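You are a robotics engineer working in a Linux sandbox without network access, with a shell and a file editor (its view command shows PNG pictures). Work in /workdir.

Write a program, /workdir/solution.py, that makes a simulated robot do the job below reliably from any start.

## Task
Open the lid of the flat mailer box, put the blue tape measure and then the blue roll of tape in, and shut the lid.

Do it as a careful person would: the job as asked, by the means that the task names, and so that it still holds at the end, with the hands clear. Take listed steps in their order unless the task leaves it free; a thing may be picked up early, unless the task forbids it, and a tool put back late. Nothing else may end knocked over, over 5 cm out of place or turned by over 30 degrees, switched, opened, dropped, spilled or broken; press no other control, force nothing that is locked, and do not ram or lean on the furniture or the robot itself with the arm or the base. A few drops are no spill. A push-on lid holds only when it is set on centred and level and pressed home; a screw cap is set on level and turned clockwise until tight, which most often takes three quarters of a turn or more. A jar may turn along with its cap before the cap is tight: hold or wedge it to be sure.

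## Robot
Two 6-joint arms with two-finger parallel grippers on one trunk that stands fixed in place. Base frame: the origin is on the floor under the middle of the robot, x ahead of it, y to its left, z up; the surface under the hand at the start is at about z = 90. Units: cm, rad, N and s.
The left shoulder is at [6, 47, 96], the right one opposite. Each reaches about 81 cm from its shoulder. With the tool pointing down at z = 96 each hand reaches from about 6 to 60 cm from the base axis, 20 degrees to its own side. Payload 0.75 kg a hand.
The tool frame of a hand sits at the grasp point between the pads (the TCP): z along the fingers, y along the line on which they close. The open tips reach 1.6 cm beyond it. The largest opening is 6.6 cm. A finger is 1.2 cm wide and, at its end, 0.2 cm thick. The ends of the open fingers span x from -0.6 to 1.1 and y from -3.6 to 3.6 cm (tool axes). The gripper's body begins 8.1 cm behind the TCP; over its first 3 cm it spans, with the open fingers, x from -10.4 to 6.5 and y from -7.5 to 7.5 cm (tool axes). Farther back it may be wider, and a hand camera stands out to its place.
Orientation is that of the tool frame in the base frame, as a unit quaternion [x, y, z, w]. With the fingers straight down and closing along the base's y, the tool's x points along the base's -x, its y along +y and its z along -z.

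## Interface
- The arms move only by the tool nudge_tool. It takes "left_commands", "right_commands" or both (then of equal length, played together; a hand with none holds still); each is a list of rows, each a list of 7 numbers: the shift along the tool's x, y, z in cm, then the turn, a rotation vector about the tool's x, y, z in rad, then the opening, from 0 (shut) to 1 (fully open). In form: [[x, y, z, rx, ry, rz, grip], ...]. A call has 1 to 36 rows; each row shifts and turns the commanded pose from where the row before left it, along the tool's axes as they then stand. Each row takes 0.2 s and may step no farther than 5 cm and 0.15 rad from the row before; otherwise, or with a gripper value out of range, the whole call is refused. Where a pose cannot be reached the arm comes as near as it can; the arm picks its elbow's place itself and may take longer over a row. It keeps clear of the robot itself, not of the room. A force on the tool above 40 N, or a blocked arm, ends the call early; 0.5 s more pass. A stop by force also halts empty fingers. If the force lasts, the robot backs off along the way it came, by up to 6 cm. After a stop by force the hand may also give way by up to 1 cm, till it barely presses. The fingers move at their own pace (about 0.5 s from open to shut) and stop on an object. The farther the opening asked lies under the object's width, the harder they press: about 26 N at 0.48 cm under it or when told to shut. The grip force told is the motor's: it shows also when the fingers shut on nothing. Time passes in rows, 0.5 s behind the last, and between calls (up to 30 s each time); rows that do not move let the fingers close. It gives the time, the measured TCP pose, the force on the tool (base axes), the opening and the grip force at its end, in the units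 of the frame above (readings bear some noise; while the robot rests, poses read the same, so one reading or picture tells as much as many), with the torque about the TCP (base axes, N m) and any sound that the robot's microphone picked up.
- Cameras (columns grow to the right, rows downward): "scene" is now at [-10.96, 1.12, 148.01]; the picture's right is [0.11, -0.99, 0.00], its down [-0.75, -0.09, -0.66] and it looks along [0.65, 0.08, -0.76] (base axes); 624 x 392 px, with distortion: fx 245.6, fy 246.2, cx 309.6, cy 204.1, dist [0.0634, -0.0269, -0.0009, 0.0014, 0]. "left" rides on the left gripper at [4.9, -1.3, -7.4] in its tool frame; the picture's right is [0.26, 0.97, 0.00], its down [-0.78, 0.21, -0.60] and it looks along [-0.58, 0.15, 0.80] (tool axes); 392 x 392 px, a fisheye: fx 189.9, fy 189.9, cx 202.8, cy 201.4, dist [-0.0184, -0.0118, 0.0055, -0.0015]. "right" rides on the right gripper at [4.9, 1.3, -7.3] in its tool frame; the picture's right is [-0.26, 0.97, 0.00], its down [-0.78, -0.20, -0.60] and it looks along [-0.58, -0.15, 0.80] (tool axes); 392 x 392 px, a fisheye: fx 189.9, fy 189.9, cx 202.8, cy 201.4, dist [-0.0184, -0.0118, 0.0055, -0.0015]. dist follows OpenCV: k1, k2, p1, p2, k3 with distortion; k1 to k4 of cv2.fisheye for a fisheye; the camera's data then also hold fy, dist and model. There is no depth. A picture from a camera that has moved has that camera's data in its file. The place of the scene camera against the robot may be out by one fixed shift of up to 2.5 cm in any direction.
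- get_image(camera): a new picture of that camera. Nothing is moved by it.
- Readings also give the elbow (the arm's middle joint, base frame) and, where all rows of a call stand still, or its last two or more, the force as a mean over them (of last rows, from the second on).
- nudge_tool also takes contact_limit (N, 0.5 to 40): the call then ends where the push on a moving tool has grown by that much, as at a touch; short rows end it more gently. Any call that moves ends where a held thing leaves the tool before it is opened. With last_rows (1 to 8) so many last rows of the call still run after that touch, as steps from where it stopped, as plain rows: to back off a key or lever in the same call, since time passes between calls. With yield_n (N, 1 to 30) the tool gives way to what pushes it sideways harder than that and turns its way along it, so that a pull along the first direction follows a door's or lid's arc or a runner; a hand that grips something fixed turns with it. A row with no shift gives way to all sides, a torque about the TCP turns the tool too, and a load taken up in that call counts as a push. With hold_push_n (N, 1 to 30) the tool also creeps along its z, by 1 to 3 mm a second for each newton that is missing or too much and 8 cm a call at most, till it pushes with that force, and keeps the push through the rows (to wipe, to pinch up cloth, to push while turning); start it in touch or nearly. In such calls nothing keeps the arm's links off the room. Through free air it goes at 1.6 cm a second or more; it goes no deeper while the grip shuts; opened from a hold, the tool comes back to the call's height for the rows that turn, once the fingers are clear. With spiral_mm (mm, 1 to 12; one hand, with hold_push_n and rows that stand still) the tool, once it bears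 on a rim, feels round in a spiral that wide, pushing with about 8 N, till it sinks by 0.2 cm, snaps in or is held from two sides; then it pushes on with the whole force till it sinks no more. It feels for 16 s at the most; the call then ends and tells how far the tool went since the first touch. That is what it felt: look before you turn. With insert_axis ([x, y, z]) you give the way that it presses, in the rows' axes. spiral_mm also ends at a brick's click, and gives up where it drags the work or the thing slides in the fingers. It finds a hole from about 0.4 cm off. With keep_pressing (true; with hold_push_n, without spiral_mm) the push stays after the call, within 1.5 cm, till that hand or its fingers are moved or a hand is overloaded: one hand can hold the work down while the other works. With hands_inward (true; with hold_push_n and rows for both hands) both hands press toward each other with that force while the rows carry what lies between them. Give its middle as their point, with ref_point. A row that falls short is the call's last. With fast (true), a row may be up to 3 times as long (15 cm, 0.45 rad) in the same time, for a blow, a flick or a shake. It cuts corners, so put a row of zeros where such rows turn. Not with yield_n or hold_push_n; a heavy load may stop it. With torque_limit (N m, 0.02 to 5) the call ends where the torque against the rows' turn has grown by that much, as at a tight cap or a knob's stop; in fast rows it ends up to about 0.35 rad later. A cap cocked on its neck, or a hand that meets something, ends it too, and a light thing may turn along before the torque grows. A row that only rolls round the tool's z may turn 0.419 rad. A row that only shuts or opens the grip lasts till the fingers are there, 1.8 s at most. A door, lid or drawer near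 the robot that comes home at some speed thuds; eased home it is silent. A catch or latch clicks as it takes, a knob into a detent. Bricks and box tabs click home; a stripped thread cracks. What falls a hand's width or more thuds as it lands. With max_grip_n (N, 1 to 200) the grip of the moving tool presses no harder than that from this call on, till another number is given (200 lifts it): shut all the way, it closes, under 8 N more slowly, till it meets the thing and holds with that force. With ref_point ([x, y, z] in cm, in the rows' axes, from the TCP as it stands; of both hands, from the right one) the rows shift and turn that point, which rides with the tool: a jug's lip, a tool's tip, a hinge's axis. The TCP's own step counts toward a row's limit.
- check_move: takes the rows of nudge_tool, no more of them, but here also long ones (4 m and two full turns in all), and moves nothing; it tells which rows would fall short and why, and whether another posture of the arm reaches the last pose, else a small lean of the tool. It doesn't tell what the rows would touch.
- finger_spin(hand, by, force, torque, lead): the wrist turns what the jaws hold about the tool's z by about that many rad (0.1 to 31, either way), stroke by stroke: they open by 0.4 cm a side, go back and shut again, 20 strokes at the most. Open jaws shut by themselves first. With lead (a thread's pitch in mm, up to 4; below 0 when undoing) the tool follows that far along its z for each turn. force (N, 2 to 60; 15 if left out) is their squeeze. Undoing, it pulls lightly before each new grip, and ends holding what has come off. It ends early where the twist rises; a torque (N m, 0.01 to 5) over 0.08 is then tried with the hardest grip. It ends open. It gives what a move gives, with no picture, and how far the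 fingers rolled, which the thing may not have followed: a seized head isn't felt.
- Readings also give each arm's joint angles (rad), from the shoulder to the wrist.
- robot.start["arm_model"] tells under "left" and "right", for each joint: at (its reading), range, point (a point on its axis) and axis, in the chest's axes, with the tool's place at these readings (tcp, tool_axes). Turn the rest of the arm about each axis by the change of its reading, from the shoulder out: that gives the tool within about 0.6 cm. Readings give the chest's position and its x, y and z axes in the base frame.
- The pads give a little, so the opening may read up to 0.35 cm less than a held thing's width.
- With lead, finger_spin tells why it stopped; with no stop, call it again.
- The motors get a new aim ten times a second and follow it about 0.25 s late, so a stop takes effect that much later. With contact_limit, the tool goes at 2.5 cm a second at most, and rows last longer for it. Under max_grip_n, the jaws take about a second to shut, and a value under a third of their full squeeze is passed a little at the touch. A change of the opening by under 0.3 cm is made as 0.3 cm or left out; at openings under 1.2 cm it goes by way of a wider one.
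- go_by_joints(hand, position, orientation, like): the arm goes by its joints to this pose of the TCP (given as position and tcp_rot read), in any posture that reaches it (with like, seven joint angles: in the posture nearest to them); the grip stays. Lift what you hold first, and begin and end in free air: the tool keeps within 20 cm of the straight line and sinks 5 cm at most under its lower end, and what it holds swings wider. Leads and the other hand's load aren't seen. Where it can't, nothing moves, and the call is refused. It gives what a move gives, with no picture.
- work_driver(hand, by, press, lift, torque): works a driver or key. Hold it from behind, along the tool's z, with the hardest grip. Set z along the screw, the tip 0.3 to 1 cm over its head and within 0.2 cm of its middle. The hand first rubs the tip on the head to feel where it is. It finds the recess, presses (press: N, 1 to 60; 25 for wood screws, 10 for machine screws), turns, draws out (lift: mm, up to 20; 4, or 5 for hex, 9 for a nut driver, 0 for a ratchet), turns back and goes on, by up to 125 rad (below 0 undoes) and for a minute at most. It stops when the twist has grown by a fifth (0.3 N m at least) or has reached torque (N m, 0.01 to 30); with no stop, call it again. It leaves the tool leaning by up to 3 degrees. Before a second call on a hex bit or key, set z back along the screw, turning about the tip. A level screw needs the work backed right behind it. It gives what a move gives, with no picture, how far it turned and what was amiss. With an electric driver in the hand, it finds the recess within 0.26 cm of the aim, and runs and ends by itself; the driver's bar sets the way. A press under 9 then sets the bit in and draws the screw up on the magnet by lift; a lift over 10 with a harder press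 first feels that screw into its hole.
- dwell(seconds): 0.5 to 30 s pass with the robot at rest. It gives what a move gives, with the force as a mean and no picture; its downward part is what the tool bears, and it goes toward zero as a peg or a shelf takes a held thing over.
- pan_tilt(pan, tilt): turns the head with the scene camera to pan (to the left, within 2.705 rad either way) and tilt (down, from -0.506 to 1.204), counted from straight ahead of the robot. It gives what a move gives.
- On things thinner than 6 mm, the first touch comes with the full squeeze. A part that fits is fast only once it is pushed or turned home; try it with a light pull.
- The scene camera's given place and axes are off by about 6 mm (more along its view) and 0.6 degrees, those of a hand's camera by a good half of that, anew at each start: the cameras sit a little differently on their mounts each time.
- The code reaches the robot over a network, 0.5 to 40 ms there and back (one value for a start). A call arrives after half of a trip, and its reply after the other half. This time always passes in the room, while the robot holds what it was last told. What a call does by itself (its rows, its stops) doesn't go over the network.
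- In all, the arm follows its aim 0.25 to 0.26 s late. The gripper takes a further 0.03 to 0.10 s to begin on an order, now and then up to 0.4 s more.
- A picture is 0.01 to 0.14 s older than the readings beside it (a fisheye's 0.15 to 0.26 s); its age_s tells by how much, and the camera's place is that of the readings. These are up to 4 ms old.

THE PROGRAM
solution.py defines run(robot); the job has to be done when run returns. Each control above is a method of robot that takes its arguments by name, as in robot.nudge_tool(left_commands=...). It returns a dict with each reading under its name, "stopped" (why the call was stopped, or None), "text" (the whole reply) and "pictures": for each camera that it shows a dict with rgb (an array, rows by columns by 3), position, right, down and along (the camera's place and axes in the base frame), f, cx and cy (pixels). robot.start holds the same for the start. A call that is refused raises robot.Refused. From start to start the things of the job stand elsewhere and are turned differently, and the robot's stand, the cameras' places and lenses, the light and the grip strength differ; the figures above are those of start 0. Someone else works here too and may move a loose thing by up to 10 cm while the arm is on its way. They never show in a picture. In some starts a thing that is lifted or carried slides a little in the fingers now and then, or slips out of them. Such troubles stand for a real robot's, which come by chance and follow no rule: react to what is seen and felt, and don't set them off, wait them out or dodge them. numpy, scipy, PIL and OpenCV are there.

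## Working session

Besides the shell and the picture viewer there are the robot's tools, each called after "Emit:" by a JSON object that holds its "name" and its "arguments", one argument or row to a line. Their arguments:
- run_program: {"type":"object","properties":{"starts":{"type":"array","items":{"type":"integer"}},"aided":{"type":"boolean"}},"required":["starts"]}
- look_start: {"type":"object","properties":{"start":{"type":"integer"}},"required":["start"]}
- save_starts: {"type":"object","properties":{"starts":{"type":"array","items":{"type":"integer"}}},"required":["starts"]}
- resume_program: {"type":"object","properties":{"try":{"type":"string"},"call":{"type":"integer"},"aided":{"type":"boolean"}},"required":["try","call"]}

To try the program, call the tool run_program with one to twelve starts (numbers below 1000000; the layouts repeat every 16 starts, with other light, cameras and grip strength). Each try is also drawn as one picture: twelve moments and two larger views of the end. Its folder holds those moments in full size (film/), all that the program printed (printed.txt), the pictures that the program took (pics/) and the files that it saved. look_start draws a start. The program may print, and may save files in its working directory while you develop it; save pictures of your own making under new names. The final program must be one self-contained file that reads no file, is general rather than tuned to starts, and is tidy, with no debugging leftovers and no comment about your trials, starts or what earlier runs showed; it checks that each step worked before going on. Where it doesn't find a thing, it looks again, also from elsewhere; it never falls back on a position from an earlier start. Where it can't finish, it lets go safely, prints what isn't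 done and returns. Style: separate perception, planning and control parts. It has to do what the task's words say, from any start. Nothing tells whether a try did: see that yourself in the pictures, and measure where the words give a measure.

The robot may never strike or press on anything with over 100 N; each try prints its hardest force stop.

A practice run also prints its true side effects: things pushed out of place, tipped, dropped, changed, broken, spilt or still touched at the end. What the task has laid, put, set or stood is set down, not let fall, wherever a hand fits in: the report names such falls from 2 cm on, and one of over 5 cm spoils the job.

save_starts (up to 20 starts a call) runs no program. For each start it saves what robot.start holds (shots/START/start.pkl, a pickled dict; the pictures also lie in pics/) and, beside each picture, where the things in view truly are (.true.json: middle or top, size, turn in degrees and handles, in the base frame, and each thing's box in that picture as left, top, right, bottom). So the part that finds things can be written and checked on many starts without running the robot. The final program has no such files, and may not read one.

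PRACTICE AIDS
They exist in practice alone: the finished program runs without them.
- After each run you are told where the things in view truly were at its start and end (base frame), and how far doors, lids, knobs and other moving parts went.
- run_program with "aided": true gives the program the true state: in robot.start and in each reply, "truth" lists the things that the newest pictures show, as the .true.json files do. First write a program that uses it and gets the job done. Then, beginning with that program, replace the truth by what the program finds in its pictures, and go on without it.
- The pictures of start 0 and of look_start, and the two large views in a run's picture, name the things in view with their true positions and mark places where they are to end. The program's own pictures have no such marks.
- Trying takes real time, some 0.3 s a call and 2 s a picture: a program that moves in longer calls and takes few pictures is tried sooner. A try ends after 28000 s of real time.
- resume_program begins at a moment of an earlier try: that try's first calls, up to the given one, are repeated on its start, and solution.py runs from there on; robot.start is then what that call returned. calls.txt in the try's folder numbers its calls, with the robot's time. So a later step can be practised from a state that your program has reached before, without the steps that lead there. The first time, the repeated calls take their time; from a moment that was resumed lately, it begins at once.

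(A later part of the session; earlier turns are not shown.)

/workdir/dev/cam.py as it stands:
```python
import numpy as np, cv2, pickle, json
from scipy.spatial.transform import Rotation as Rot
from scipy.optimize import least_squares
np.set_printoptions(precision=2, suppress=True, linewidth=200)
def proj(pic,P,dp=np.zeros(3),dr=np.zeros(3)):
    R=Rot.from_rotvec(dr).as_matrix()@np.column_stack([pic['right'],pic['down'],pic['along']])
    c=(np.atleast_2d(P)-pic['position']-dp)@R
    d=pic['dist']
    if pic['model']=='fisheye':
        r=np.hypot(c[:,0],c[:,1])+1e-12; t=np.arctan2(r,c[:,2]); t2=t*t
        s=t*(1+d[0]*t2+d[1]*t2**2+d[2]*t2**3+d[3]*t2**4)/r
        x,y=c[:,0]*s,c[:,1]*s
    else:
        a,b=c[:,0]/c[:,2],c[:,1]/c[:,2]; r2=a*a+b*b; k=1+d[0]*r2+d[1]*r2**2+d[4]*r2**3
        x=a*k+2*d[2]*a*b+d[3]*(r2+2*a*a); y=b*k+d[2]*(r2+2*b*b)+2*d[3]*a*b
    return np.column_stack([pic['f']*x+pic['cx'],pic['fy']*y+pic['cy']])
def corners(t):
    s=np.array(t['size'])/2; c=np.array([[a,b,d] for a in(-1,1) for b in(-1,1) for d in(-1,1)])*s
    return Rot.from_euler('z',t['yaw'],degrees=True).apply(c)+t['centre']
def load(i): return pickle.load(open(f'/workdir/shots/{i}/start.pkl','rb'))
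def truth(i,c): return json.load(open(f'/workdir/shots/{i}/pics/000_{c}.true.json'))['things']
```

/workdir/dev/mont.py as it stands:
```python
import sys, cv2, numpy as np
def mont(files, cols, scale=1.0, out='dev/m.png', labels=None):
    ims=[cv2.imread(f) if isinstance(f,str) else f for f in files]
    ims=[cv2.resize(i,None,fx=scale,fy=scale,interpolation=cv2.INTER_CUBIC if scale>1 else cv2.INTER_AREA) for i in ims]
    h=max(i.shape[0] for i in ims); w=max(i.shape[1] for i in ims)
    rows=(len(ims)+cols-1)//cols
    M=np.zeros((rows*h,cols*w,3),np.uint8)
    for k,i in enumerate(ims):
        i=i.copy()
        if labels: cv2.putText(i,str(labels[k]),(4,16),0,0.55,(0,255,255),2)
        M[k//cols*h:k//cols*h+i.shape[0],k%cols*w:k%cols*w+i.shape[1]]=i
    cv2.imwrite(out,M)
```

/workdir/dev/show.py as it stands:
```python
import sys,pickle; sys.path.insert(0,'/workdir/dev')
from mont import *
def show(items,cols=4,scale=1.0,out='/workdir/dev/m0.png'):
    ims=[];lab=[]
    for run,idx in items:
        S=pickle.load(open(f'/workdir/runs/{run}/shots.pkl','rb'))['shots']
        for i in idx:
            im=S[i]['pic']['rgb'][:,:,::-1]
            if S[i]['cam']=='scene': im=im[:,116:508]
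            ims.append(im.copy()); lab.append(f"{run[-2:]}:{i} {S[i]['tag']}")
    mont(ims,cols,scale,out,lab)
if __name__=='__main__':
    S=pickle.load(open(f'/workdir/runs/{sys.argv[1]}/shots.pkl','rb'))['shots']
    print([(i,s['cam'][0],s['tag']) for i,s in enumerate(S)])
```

View /workdir/dev/m0.png

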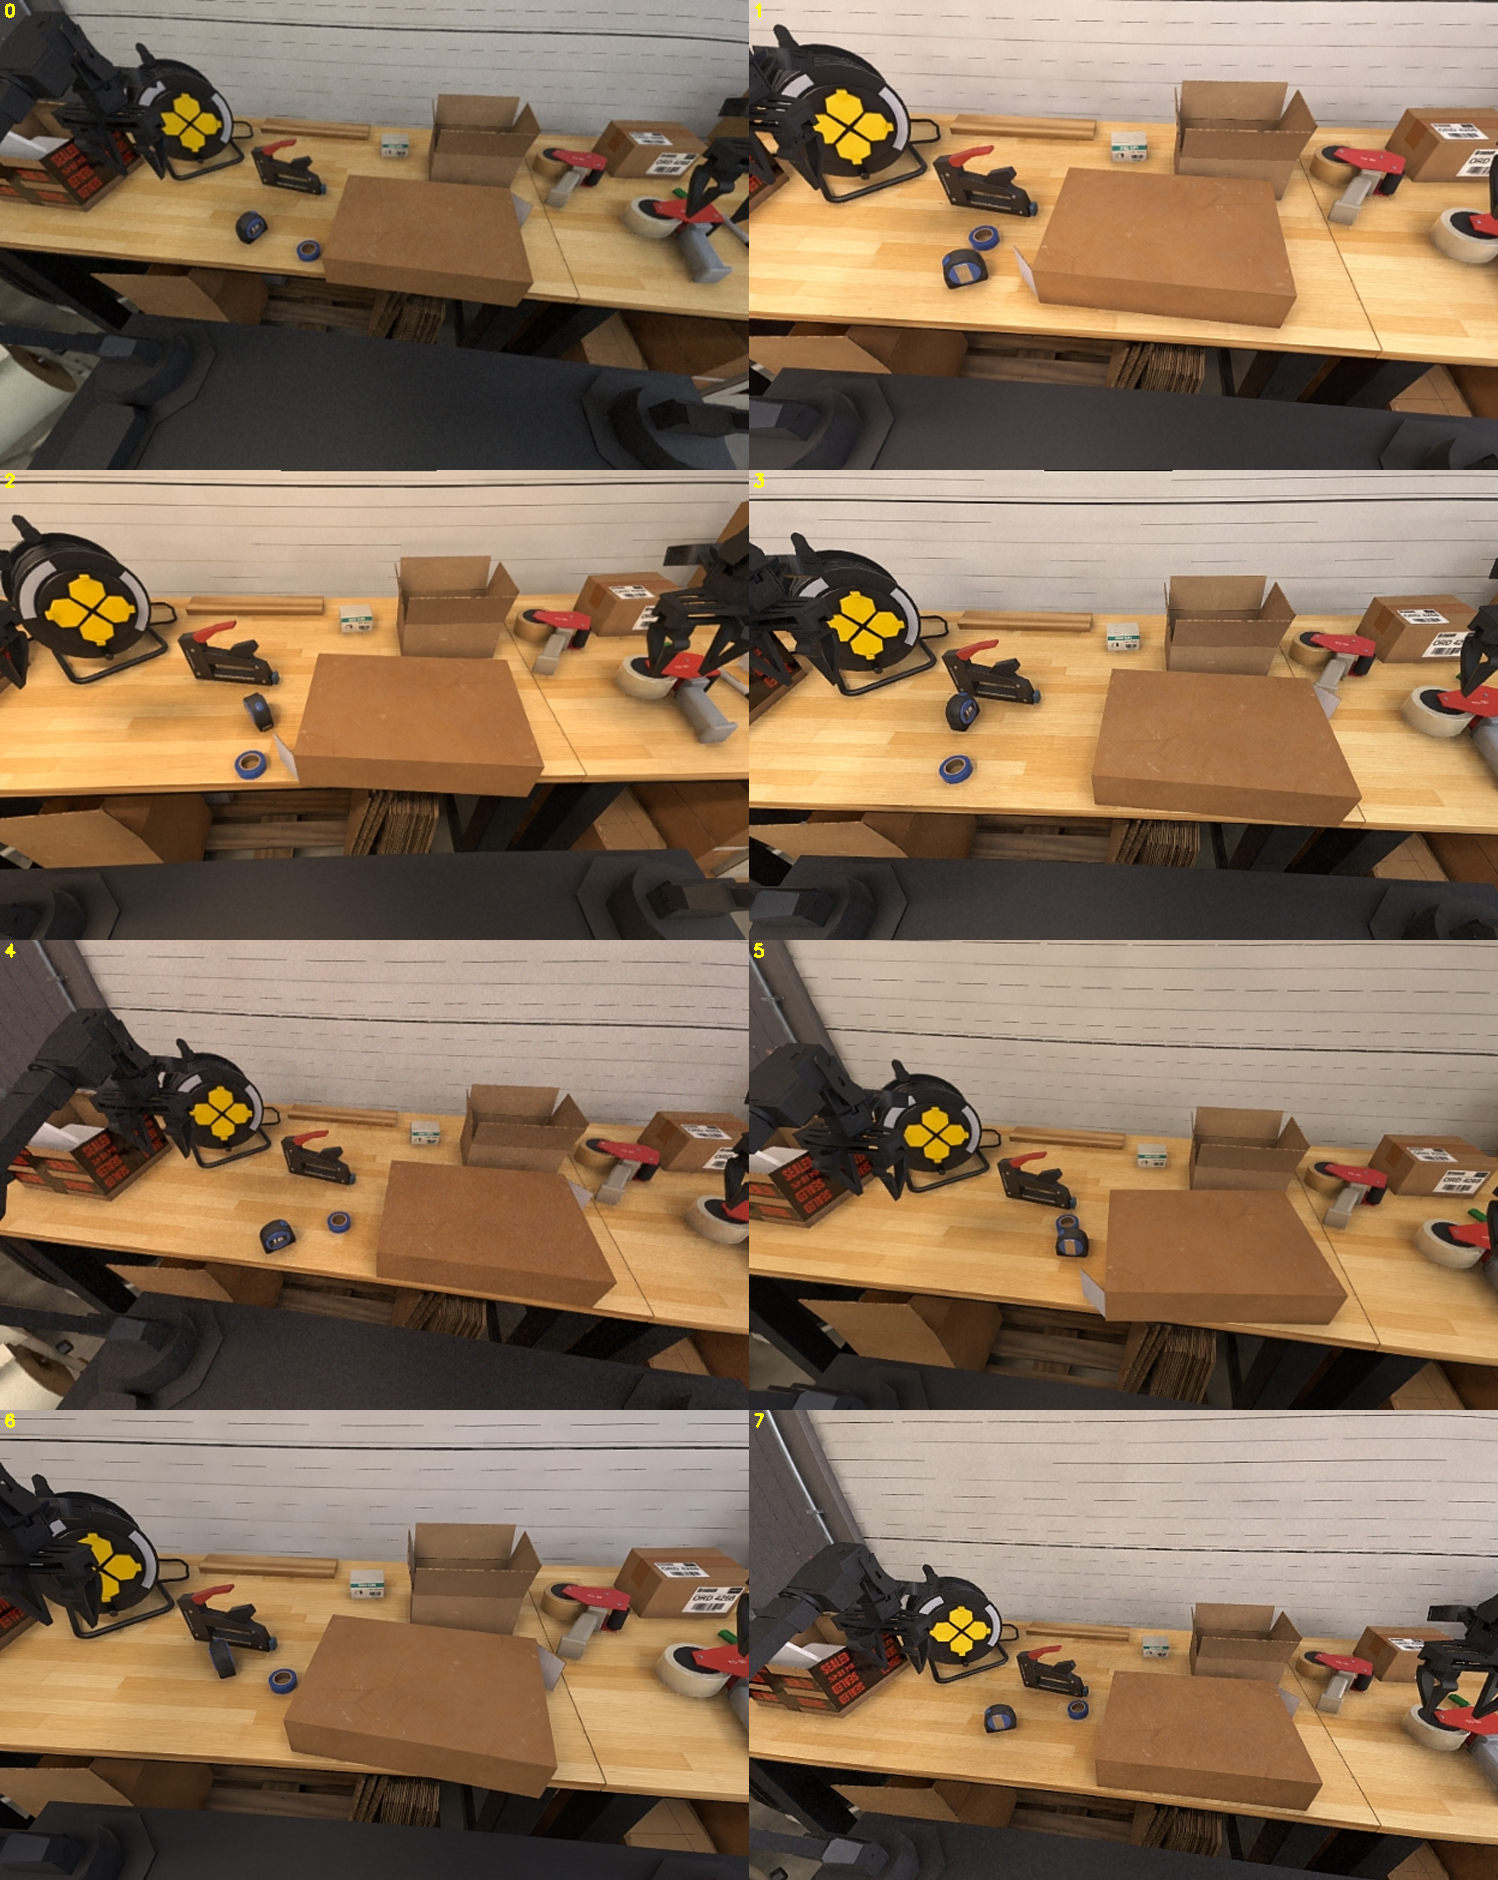

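View /workdir/dev/m1.png

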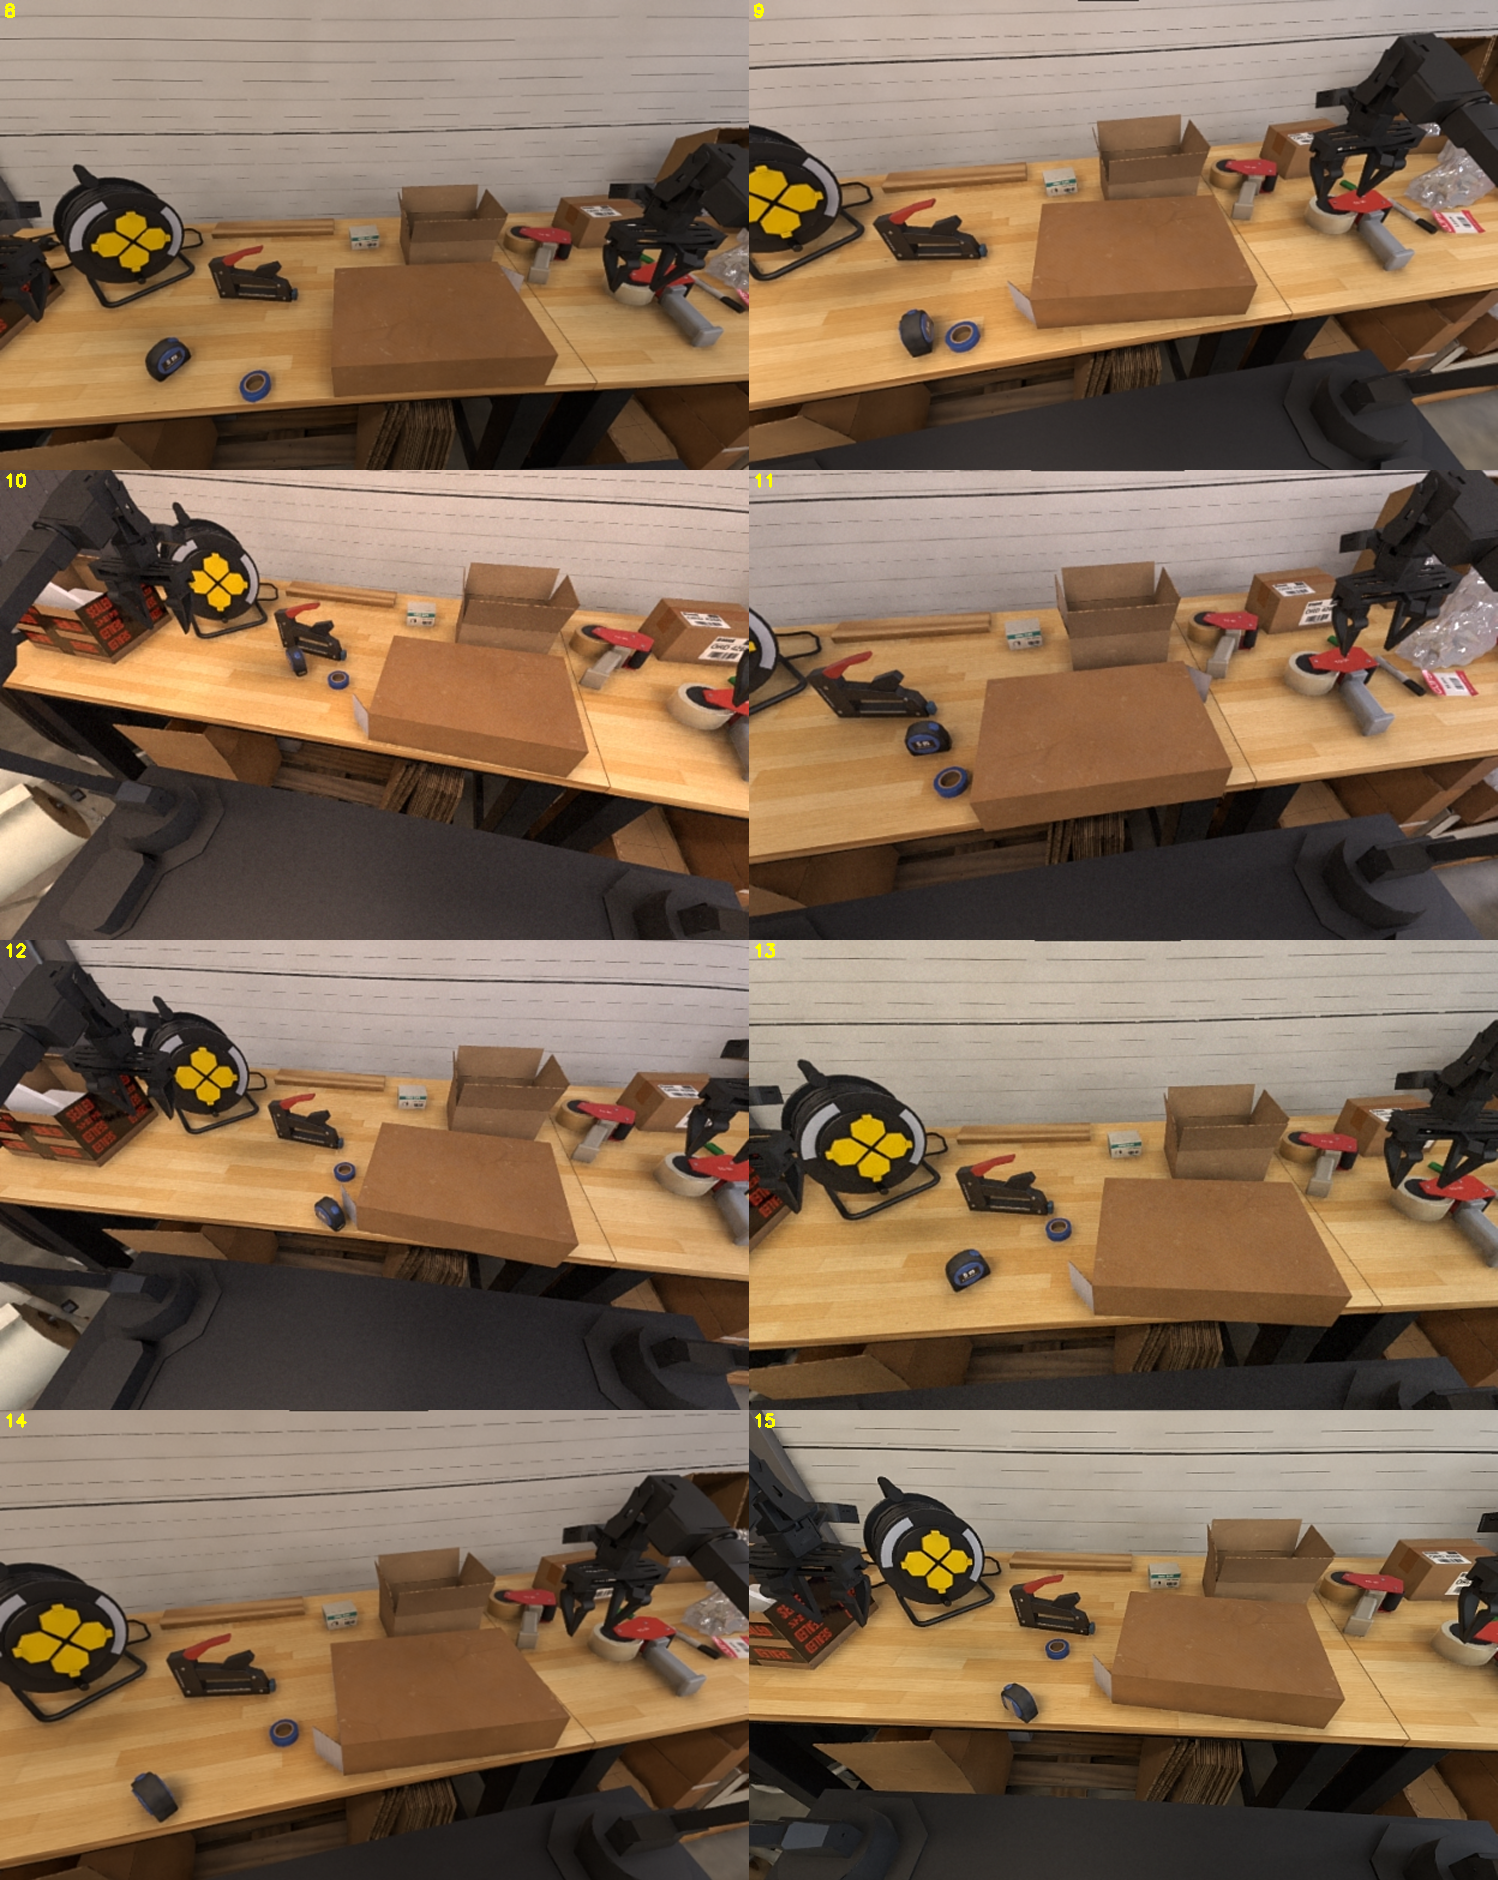

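```bash
cd /workdir && cat runs/005_start12/printed.txt | head -40; sed -n 20,60p runs/005_start12/calls.txt | cut -c1-260; python3 -c "
import sys; sys.path.insert(0,'dev')
from show import *
show([('005_start12',[1,2,14,15,16,17,18,19,20,22,23])],4,1.0)
"
```

```text
swing r 23 flip 0 pitch [20. 13.  6. -1. -1. -1. -1. -1. -1. -1. -1. -1. -1.] slant [20. 20. 20. 20. 20. 20. 20. 20. 20. 20. 20. 20. 20.]
31:(37.6 -12.9 -5 lid 18) 63:(37.5 -12.8 -5 lid 52) 94:(37.5 -12.8 -5 lid 86) 122:(37.5 -12.8 -5 lid 132) 150:(37.5 -12.8 -5 lid 150)
lean 36 F [3.3, -1.7, 6.5] err [ 0.08 -0.03  0.06] trim [-0.13 -0.12 -0.32]
width 3.17
TROUBLE the left hand was stopped: stopped in row 6 (left hand): the held thing left the tool; the commanded pose is now the measured one 0.0
lost box 37.5 -12.8 -5 lid 150.0 flap 22.8 [([31.3, 15.1, 91.6], -130.0, 90), ([42.3, 15.4, 90.9], 114.0, 0)]
Traceback (most recent call last):
  File "solution.py", line 720, in run
    try: j.run()
         ~~~~~^^
  File "solution.py", line 685, in run
    s.pack(L,sh)
    ~~~~~~^^^^^^
  File "solution.py", line 702, in pack
    H.settle(goal,0.25); s.look(H.side,'at '+sh.name); print('lean',round(g.lean/DEG),'F',s.link.readings['left_force'],'err',np.round(origin(H.pose())-origin(goal),2),'trim',H.trim.round(2))
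    ~~~~~~~~^^^^^^^^^^^
  File "solution.py", line 628, in settle
    self.move(goal, step=1.5)
    ~~~~~~~~~^^^^^^^^^^^^^^^^
  File "solution.py", line 609, in move
    raise Trouble(f"the {self.side} hand was stopped: {why}")
<run_path>.Trouble: the left hand was stopped: stopped in row 1 (left hand): the force on the tool passed its limit at 40 N (the readings are from after the stop); the commanded pose is now the measured one
20 35.0 s nudge_tool
21 35.0 s get_image
22 37.3 s nudge_tool
23 37.3 s get_image
24 39.5 s nudge_tool
25 39.5 s get_image
26 41.7 s nudge_tool
27 41.7 s get_image
28 41.7 s get_image
29 43.3 s nudge_tool
30 43.3 s get_image
31 43.3 s get_image
32 53.1 s nudge_tool
33 53.1 s get_image
34 54.1 s nudge_tool
35 54.8 s nudge_tool
36 54.8 s get_image
37 56.1 s nudge_tool
38 56.1 s get_image
39 57.6 s nudge_tool
40 57.6 s get_image
41 58.9 s nudge_tool
42 61.5 s nudge_tool
43 61.5 s get_image
44 61.6 s get_image
45 62.7 s nudge_tool
46 63.8 s nudge_tool
47 63.8 s get_image
48 67.8 s nudge_tool
49 67.9 s get_image
50 68.8 s nudge_tool
51 69.5 s nudge_tool
52 69.5 s get_image
53 70.8 s nudge_tool
54 71.6 s nudge_tool
55 72.3 s nudge_tool
56 73.3 s nudge_tool
```

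View /workdir/dev/m0.png

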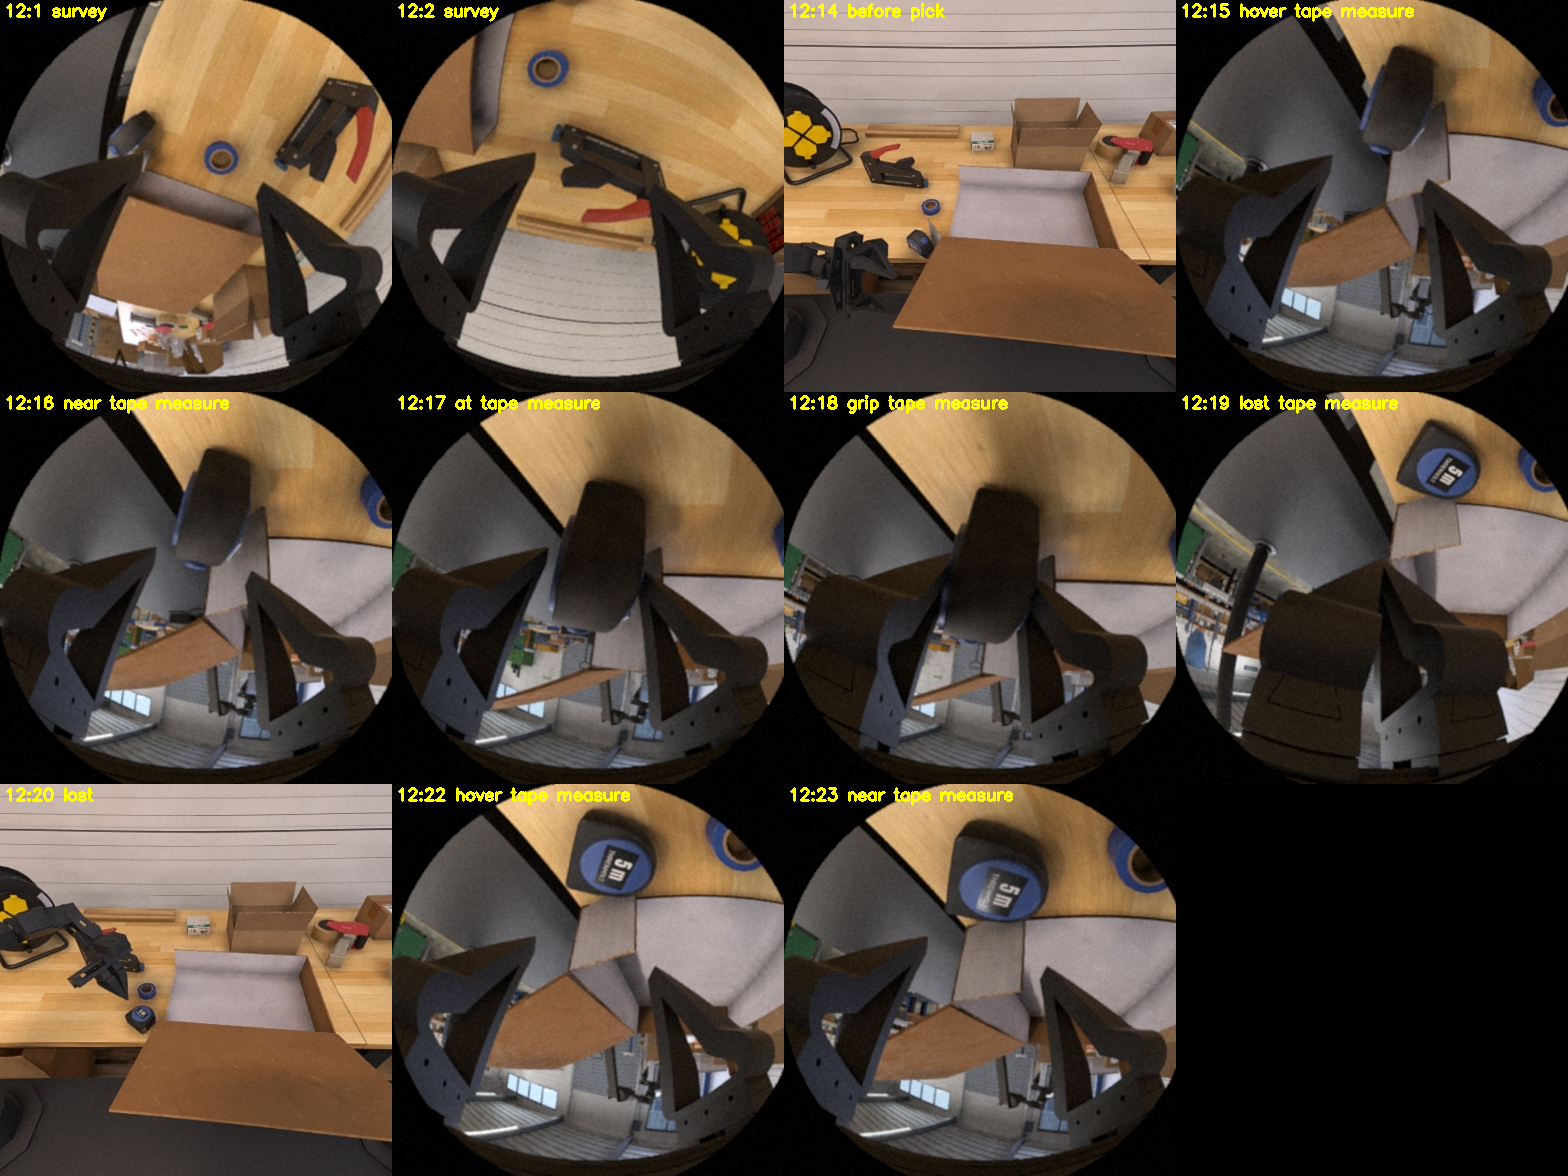

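```bash
cd /workdir && python3 -c "
import pickle,numpy as np
D=pickle.load(open('runs/005_start12/shots.pkl','rb'))
for i in (14,15,16,17,18,19,20,22,23):
    s=D['shots'][i]; T=s['truth']
    print(i,s['tag'],s['readings']['left_position'],s['readings']['left_tcp_rot'],s['readings']['left_width'],s['readings']['left_grasp_force'],T['tape measure']['centre'],T['tape measure']['yaw'],T['tape measure']['tilt'],T['white-lined mailer box end flap']['now'], 'white-lined mailer box end flap' in s['seen'])
print(D['shots'][15]['pic'].keys())
print({k:v for k,v in D['shots'][15]['pic'].items() if k!='rgb'})
print(D['start'].keys())
"; python3 - <<'E'
import json
for i in range(16):
    T={t['name']:t for t in json.load(open(f'/workdir/shots/{i}/pics/000_scene.true.json'))['things']}
    m=T['tape measure'];r=T['insulating tape roll'];b=T['white-lined mailer box'];g=T['staple gun']
    print(i,'box',b['centre'][:2],b['yaw'],b['size'],'M',m['centre'],m['size'],m['yaw'],'R',r['centre'][:2],r['size'],r['yaw'],'G',g['centre'][:2],g['yaw'])
E
```

```text
14 before pick [7.98, 15.52, 109.07] [0.036, -0.656, 0.678, 0.329] 6.6 0.0 [27.1, 16.0, 93.3] -125.0 1 43.0 True
15 hover tape measure [27.79, 17.34, 101.65] [0.842, 0.444, -0.272, 0.143] 5.2 0.0 [27.1, 16.0, 93.3] -125.0 1 43.0 True
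16 near tape measure [27.95, 17.16, 99.6] [0.845, 0.44, -0.268, 0.144] 5.2 0.2 [27.1, 16.0, 93.3] -125.0 1 43.0 True
17 at tape measure [27.97, 17.1, 94.9] [0.846, 0.438, -0.268, 0.144] 5.2 0.1 [27.1, 16.0, 93.3] -125.0 1 43.0 True
18 grip tape measure [27.93, 17.08, 94.77] [0.844, 0.44, -0.269, 0.145] 3.17 21.7 [27.1, 16.0, 93.3] -125.0 1 43.0 True
19 lost tape measure [27.94, 17.11, 105.62] [0.843, 0.442, -0.277, 0.128] 0.0 16.0 [31.3, 15.1, 91.6] -130.0 90 22.8 True
20 lost [27.94, 17.11, 105.62] [0.843, 0.442, -0.277, 0.128] 0.0 16.0 [31.3, 15.1, 91.6] -130.0 90 22.8 True
22 hover tape measure [31.47, 15.54, 102.44] [0.863, 0.401, -0.276, 0.134] 6.6 0.2 [31.3, 15.1, 91.6] -130.0 90 22.8 True
23 near tape measure [31.6, 15.45, 99.75] [0.863, 0.402, -0.275, 0.135] 6.6 0.0 [31.3, 15.1, 91.6] -130.0 90 22.8 True
dict_keys(['position', 'right', 'down', 'along', 'f', 'cx', 'cy', 'fy', 'dist', 'model', 'age_s', 'rgb'])
{'position': array([ 31.35,  24.83, 104.92]), 'right': array([ 0.9146, -0.3755, -0.15  ]), 'down': array([ 0.0112, -0.3473,  0.9377]), 'along': array([-0.4042, -0.8593, -0.3134]), 'f': 189.9, 'cx': 202.8, 'cy': 201.4, 'fy': 189.9, 'dist': array([-0.0184, -0.0118,  0.0055, -0.0015]), 'model': 'fisheye', 'age_s': 0.213}
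dict_keys(['stopped', 'text', 'clock', 'left_position', 'left_tcp_rot', 'left_force', 'left_torque', 'left_width', 'left_grasp_force', 'left_joint angles', 'left_elbow', 'right_position', 'right_tcp_rot', 'right_force', 'right_torque', 'right_width', 'right_grasp_force', 'right_joint angles', 'right_elbow', 'chest position', 'chest axes', 'head pan, tilt', 'truth', 'pictures', 'arm_model'])
0 box [40.6, -5.4] -92.0 [42.0, 29.0, 8.8] M [39.1, 37.8, 93.3] [7.2, 3.2, 6.7] -23.0 R [34.7, 22.1] [5.8, 5.0, 1.9] -128.0 G [59.5, 33.6] -99.0
1 box [42.8, -4.5] 87.0 [42.0, 29.0, 8.8] M [33.9, 31.7, 93.3] [7.2, 3.2, 6.7] 115.0 R [43.9, 31.7] [5.8, 5.0, 1.9] -40.0 G [54.5, 33.6] -99.0
2 box [41.1, -12.3] 85.0 [42.0, 29.0, 8.8] M [45.4, 20.0, 93.3] [7.2, 3.2, 6.7] -146.0 R [32.8, 19.5] [5.8, 5.0, 1.9] -123.0 G [59.5, 28.6] -99.0
3 box [38.9, -14.7] -93.0 [42.0, 29.0, 8.8] M [46.0, 38.2, 93.3] [7.2, 3.2, 6.7] -10.0 R [32.0, 34.9] [5.8, 5.0, 1.9] 153.0 G [54.5, 33.6] -99.0
4 box [39.0, -13.3] -90.0 [42.0, 29.0, 8.8] M [29.8, 31.4, 93.3] [7.2, 3.2, 6.7] -51.0 R [37.4, 18.8] [5.8, 5.0, 1.9] 80.0 G [54.5, 28.6] -99.0
5 box [43.7, -9.6] 97.0 [42.0, 29.0, 8.8] M [42.6, 19.8, 93.3] [7.2, 3.2, 6.7] 93.0 R [50.4, 23.1] [5.8, 5.0, 1.9] -23.0 G [59.5, 33.6] -99.0
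6 box [38.0, -4.7] -97.0 [42.0, 29.0, 8.8] M [46.1, 37.3, 93.3] [7.2, 3.2, 6.7] 30.0 R [42.2, 23.4] [5.8, 5.0, 1.9] 95.0 G [54.5, 38.6] -99.0
7 box [39.8, -11.1] -90.0 [42.0, 29.0, 8.8] M [38.6, 37.4, 93.3] [7.2, 3.2, 6.7] 111.0 R [46.0, 19.0] [5.8, 5.0, 1.9] -172.0 G [54.5, 28.6] -99.0
8 box [44.0, -18.3] -90.0 [42.0, 29.0, 8.8] M [39.1, 36.6, 93.3] [7.2, 3.2, 6.7] -33.0 R [32.6, 18.1] [5.8, 5.0, 1.9] 61.0 G [59.5, 23.6] -99.0
9 box [42.3, -16.0] 85.0 [42.0, 29.0, 8.8] M [31.4, 27.3, 93.3] [7.2, 3.2, 6.7] 10.0 R [30.2, 19.9] [5.8, 5.0, 1.9] 92.0 G [54.5, 28.6] -99.0
10 box [44.7, -11.2] 89.0 [42.0, 29.0, 8.8] M [51.2, 35.1, 93.3] [7.2, 3.2, 6.7] -137.0 R [48.0, 22.2] [5.8, 5.0, 1.9] 73.0 G [59.5, 33.6] -99.0
11 box [36.9, -6.3] -90.0 [42.0, 29.0, 8.8] M [42.6, 26.8, 93.3] [7.2, 3.2, 6.7] -88.0 R [32.9, 21.4] [5.8, 5.0, 1.9] -74.0 G [54.5, 38.6] -99.0
12 box [37.7, -12.8] 85.0 [42.0, 29.0, 8.8] M [27.1, 16.0, 93.3] [7.2, 3.2, 6.7] -125.0 R [42.3, 15.4] [5.8, 5.0, 1.9] 114.0 G [54.5, 28.6] -99.0
13 box [37.5, -19.1] 84.0 [42.0, 29.0, 8.8] M [34.9, 27.7, 93.3] [7.2, 3.2, 6.7] -54.0 R [46.2, 11.1] [5.8, 5.0, 1.9] 102.0 G [54.5, 23.6] -99.0
14 box [40.4, -26.0] 87.0 [42.0, 29.0, 8.8] M [28.7, 27.4, 93.3] [7.2, 3.2, 6.7] 39.0 R [38.9, 6.2] [5.8, 5.0, 1.9] -142.0 G [54.5, 18.6] -99.0
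15 box [47.4, -15.6] 84.0 [42.0, 29.0, 8.8] M [32.2, 25.4, 93.3] [7.2, 3.2, 6.7] 56.0 R [50.3, 21.1] [5.8, 5.0, 1.9] 92.0 G [59.5, 23.6] -99.0
```

```bash
cd /workdir && cat > dev/rect.py <<'E'
import sys; sys.path.insert(0,'/workdir/dev')
from cam import *
from mont import *
def rect(pic,c,u,v,half=6,n=360):
    a=(np.arange(n)+0.5)/n*2*half-half
    A,B=np.meshgrid(a,a)
    P=np.array(c)+A[...,None]*np.array(u)+B[...,None]*np.array(v)
    q=proj(pic,P.reshape(-1,3)).reshape(n,n,2).astype(np.float32)
    im=cv2.remap(pic['rgb'][:,:,::-1].copy(),q[...,0],q[...,1],cv2.INTER_CUBIC)
    im=np.clip((im/255.)**0.6*255,0,255).astype(np.uint8)
    for k in range(-half,half+1):
        p=int((k+half)/(2*half)*n)
        for j in range(-half,half+1): cv2.circle(im,(p,int((j+half)/(2*half)*n)),1,(0,255,0),-1)
    return im
E
python3 - <<'E'
import sys; sys.path.insert(0,'/workdir/dev')
from rect import *
D=pickle.load(open('/workdir/runs/005_start12/shots.pkl','rb'))['shots']
ims=[]
y=np.radians(-130)
for i in (19,22,23):
    ims.append(rect(D[i]['pic'],(31.3,15.1,93.0),(np.cos(y),np.sin(y),0),(np.sin(y),-np.cos(y),0),6,480))
for run in ('004_start1','004_start8','005_start17','005_start3'):
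    S=pickle.load(open(f'/workdir/runs/{run}/shots.pkl','rb'))['shots']
    for s in S:
        if s['tag'] in('hover roll of tape','near roll of tape') and run!='005_start3':
            t=s['truth']['insulating tape roll']; y=np.radians(t['yaw'])
            ims.append(rect(s['pic'],(*t['centre'][:2],91.9),(np.cos(y),np.sin(y),0),(np.sin(y),-np.cos(y),0),6,480))
mont(ims,3,1,'/workdir/dev/m0.png')
E
```

```text
(no output)
```

View /workdir/dev/m0.png

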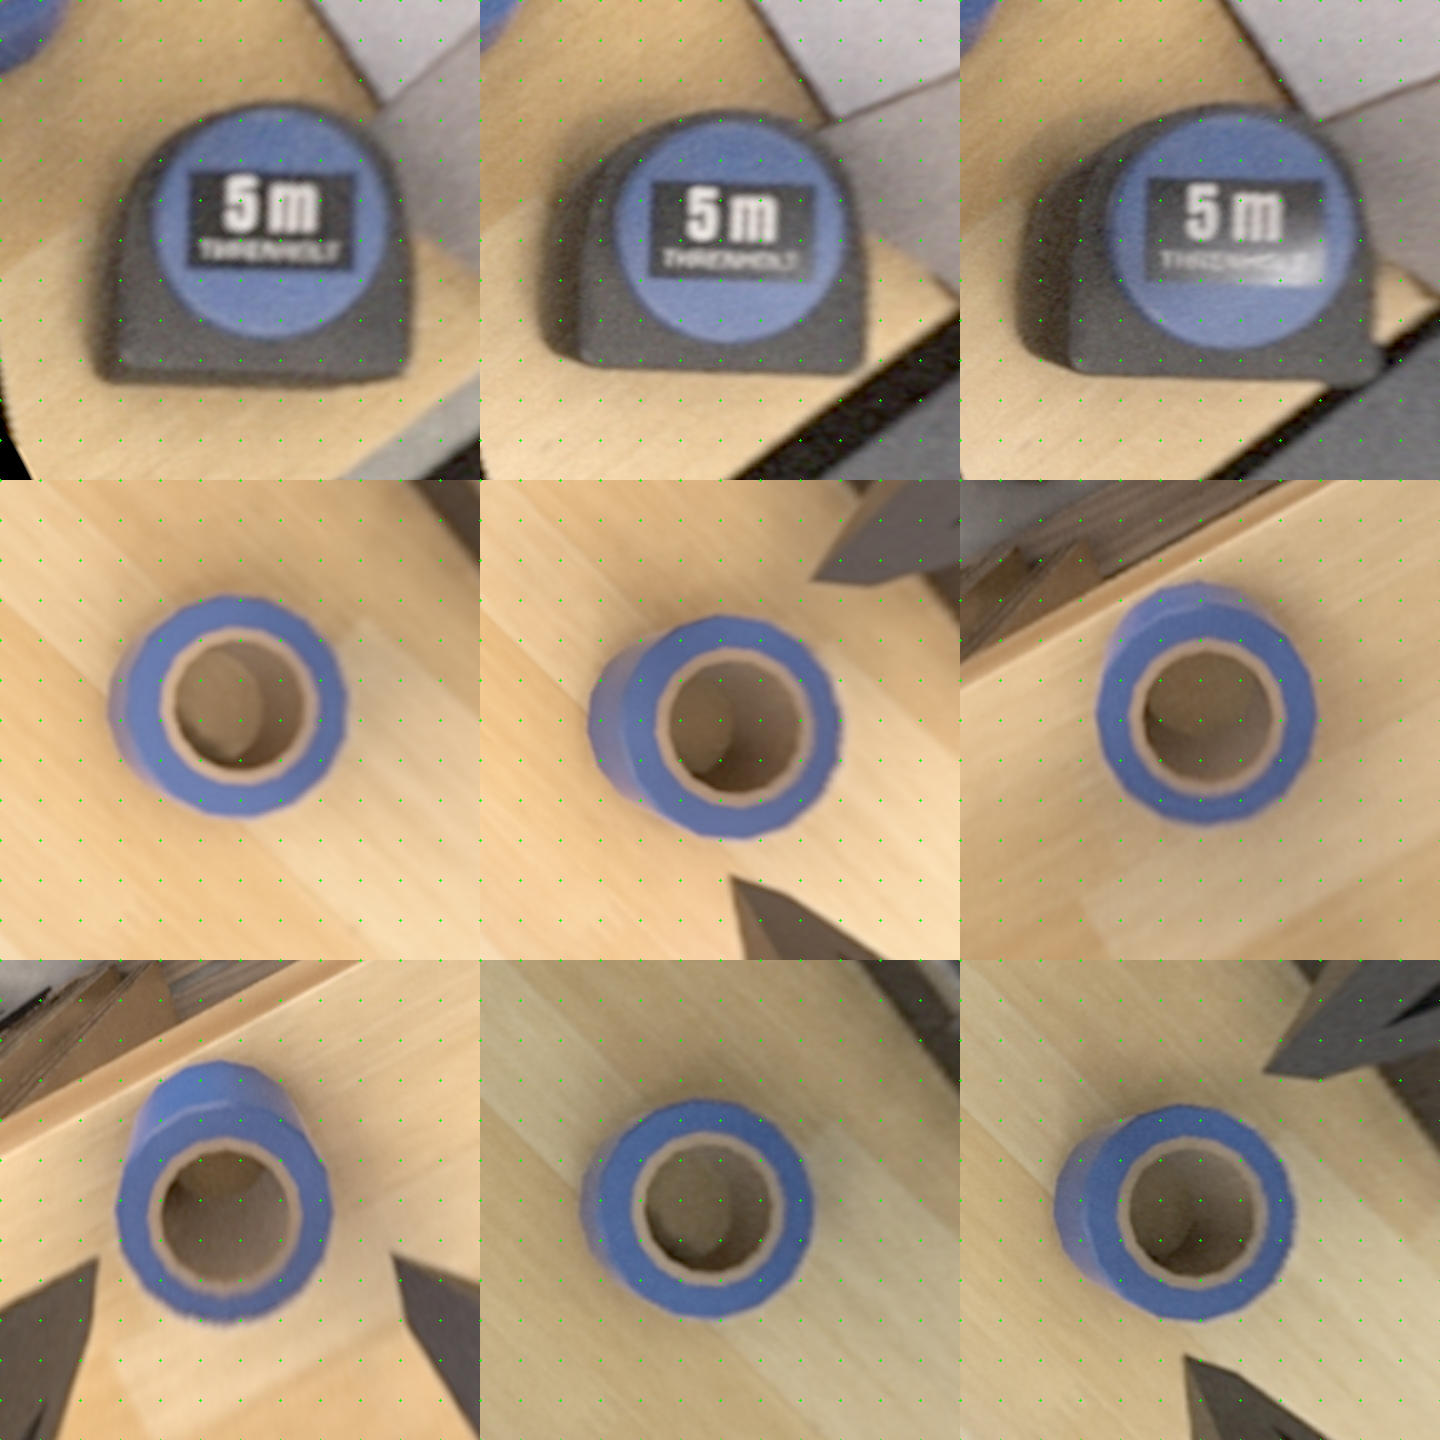

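```bash
cd /workdir && cat > dev/data.py <<'E'
import sys; sys.path.insert(0,'/workdir/dev')
from cam import *
from mont import *
import glob,os
def run_shots(run): return pickle.load(open(f'/workdir/runs/{run}/shots.pkl','rb'))
RUNS=['004_start1','004_start8','005_start17','005_start12','005_start3']
E
python3 - <<'E'
import sys; sys.path.insert(0,'/workdir/dev')
from data import *
def samp(pic,P):
    q=proj(pic,P).round().astype(int); h,w=pic['rgb'].shape[:2]
    ok=(q[:,0]>=0)&(q[:,0]<w)&(q[:,1]>=0)&(q[:,1]<h); q=q[ok]
    return pic['rgb'][q[:,1],q[:,0]].astype(float)
def feat(c): 
    c=c+4; return np.stack([np.log(c[...,0]/c[...,1]),np.log(c[...,2]/c[...,1]),np.log(c[...,1])],-1)
g=np.stack(np.meshgrid(np.arange(-1,1.01,.05),np.arange(-1,1.01,.05)),-1).reshape(-1,2)
for i in range(16):
    pic=load(i)['pictures']['scene']; T={t['name']:t for t in truth(i,'scene')}; b=T['white-lined mailer box']['centre']
    lid=samp(pic,np.column_stack([b[0]+g[:,0]*9,b[1]+g[:,1]*16,np.full(len(g),99.2)]))
    wood=samp(pic,np.column_stack([42+g[:,0]*9,b[1]+45+g[:,1]*16,np.full(len(g),90)]))
    wall=samp(pic,np.column_stack([np.full(len(g),100),g[:,0]*30,115+g[:,1]*5]))
    fw=feat(wood); fl=feat(lid); m=np.median(fw,0)
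    print(i,'wood',np.median(wood,0),m,'iqr',np.subtract(*np.percentile(fw,[80,20],axis=0)),'lid-wood',np.median(fl,0)-m,'iqr',np.subtract(*np.percentile(fl,[80,20],axis=0)),'wall-wood',np.median(feat(wall),0)-m)
E
```

```text
0 wood [160. 125.  77.] [ 0.21 -0.46  4.86] iqr [0.06 0.12 0.29] lid-wood [ 0.11  0.02 -0.27] iqr [0.02 0.05 0.05] wall-wood [-0.18  0.41  0.25]
1 wood [225. 168. 101.] [ 0.26 -0.45  5.15] iqr [0.11 0.19 0.34] lid-wood [ 0.1   0.   -0.28] iqr [0.02 0.04 0.08] wall-wood [-0.19  0.4   0.24]
2 wood [225. 162.  90.] [ 0.3  -0.55  5.11] iqr [0.08 0.14 0.28] lid-wood [ 0.11  0.01 -0.34] iqr [0.02 0.04 0.07] wall-wood [-0.18  0.42  0.17]
3 wood [226. 170.  99.] [ 0.27 -0.49  5.16] iqr [0.08 0.15 0.28] lid-wood [ 0.09  0.02 -0.4 ] iqr [0.02 0.05 0.07] wall-wood [-0.19  0.42  0.15]
4 wood [190. 135.  77.] [ 0.32 -0.53  4.93] iqr [0.07 0.12 0.21] lid-wood [ 0.1   0.05 -0.36] iqr [0.03 0.06 0.07] wall-wood [-0.2   0.45  0.22]
5 wood [191. 140.  80.] [ 0.29 -0.53  4.97] iqr [0.07 0.14 0.25] lid-wood [ 0.1   0.03 -0.34] iqr [0.02 0.04 0.07] wall-wood [-0.19  0.42  0.18]
6 wood [184. 139.  81.] [ 0.26 -0.48  4.96] iqr [0.07 0.15 0.22] lid-wood [ 0.09  0.05 -0.33] iqr [0.02 0.04 0.04] wall-wood [-0.2   0.45  0.22]
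7 wood [179. 131.  79.] [ 0.27 -0.47  4.91] iqr [0.08 0.16 0.31] lid-wood [ 0.09  0.04 -0.21] iqr [0.03 0.05 0.05] wall-wood [-0.19  0.41  0.33]
8 wood [174. 127.  75.] [ 0.27 -0.49  4.88] iqr [0.08 0.14 0.2 ] lid-wood [ 0.12  0.02 -0.43] iqr [0.02 0.04 0.04] wall-wood [-0.18  0.42  0.18]
9 wood [205. 152.  86.] [ 0.29 -0.5   5.05] iqr [0.07 0.14 0.2 ] lid-wood [ 0.1   0.05 -0.42] iqr [0.02 0.04 0.1 ] wall-wood [-0.2   0.44  0.15]
10 wood [243. 170. 100.] [ 0.32 -0.5   5.16] iqr [0.08 0.13 0.24] lid-wood [ 0.11  0.03 -0.4 ] iqr [0.02 0.05 0.09] wall-wood [-0.18  0.41  0.1 ]
11 wood [172. 126.  75.] [ 0.29 -0.48  4.87] iqr [0.08 0.15 0.34] lid-wood [ 0.09  0.06 -0.23] iqr [0.02 0.04 0.06] wall-wood [-0.2   0.44  0.33]
12 wood [205. 153.  93.] [ 0.28 -0.47  5.06] iqr [0.07 0.14 0.17] lid-wood [ 0.1   0.03 -0.38] iqr [0.02 0.05 0.08] wall-wood [-0.19  0.43  0.14]
13 wood [190. 142.  80.] [ 0.26 -0.52  4.98] iqr [0.07 0.15 0.22] lid-wood [ 0.09  0.05 -0.31] iqr [0.03 0.05 0.07] wall-wood [-0.2   0.43  0.21]
14 wood [176. 127.  71.] [ 0.31 -0.55  4.88] iqr [0.07 0.13 0.14] lid-wood [ 0.09  0.06 -0.4 ] iqr [0.02 0.04 0.06] wall-wood [-0.2   0.45  0.16]
15 wood [188. 143.  83.] [ 0.25 -0.51  4.99] iqr [0.07 0.13 0.19] lid-wood [ 0.1   0.04 -0.38] iqr [0.02 0.04 0.07] wall-wood [-0.19  0.43  0.2 ]
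```

```bash
cd /workdir && python3 dev/show.py 004_start8 | cut -c1-1500; python3 -c "
import sys; sys.path.insert(0,'dev')
from show import *
show([('004_start8',[1,3,6,10,12,15,16,19,21,23,27,29]),('005_start3',[1,14,15,16,22,29,30,31])],5,0.8)
"
```

```text
[(0, 's', 'start'), (1, 'l', 'survey'), (2, 'l', 'survey'), (3, 's', 'survey'), (4, 'r', 'survey'), (5, 'r', 'prefork'), (6, 's', 'prefork'), (7, 'r', 'fork'), (8, 's', 'swung'), (9, 'r', 'swung'), (10, 's', 'before pick'), (11, 'l', 'hover tape measure'), (12, 'l', 'near tape measure'), (13, 'l', 'at tape measure'), (14, 'l', 'grip tape measure'), (15, 'l', 'over tape measure'), (16, 'l', 'down tape measure'), (17, 'l', 'placed tape measure'), (18, 's', 'before pick'), (19, 'l', 'hover roll of tape'), (20, 'l', 'near roll of tape'), (21, 'l', 'at roll of tape'), (22, 'l', 'grip roll of tape'), (23, 'l', 'over roll of tape'), (24, 'l', 'down roll of tape'), (25, 'l', 'placed roll of tape'), (26, 'l', 'packed'), (27, 's', 'packed'), (28, 's', 'swung'), (29, 'r', 'swung'), (30, 'r', 'left lid'), (31, 's', 'end')]
```

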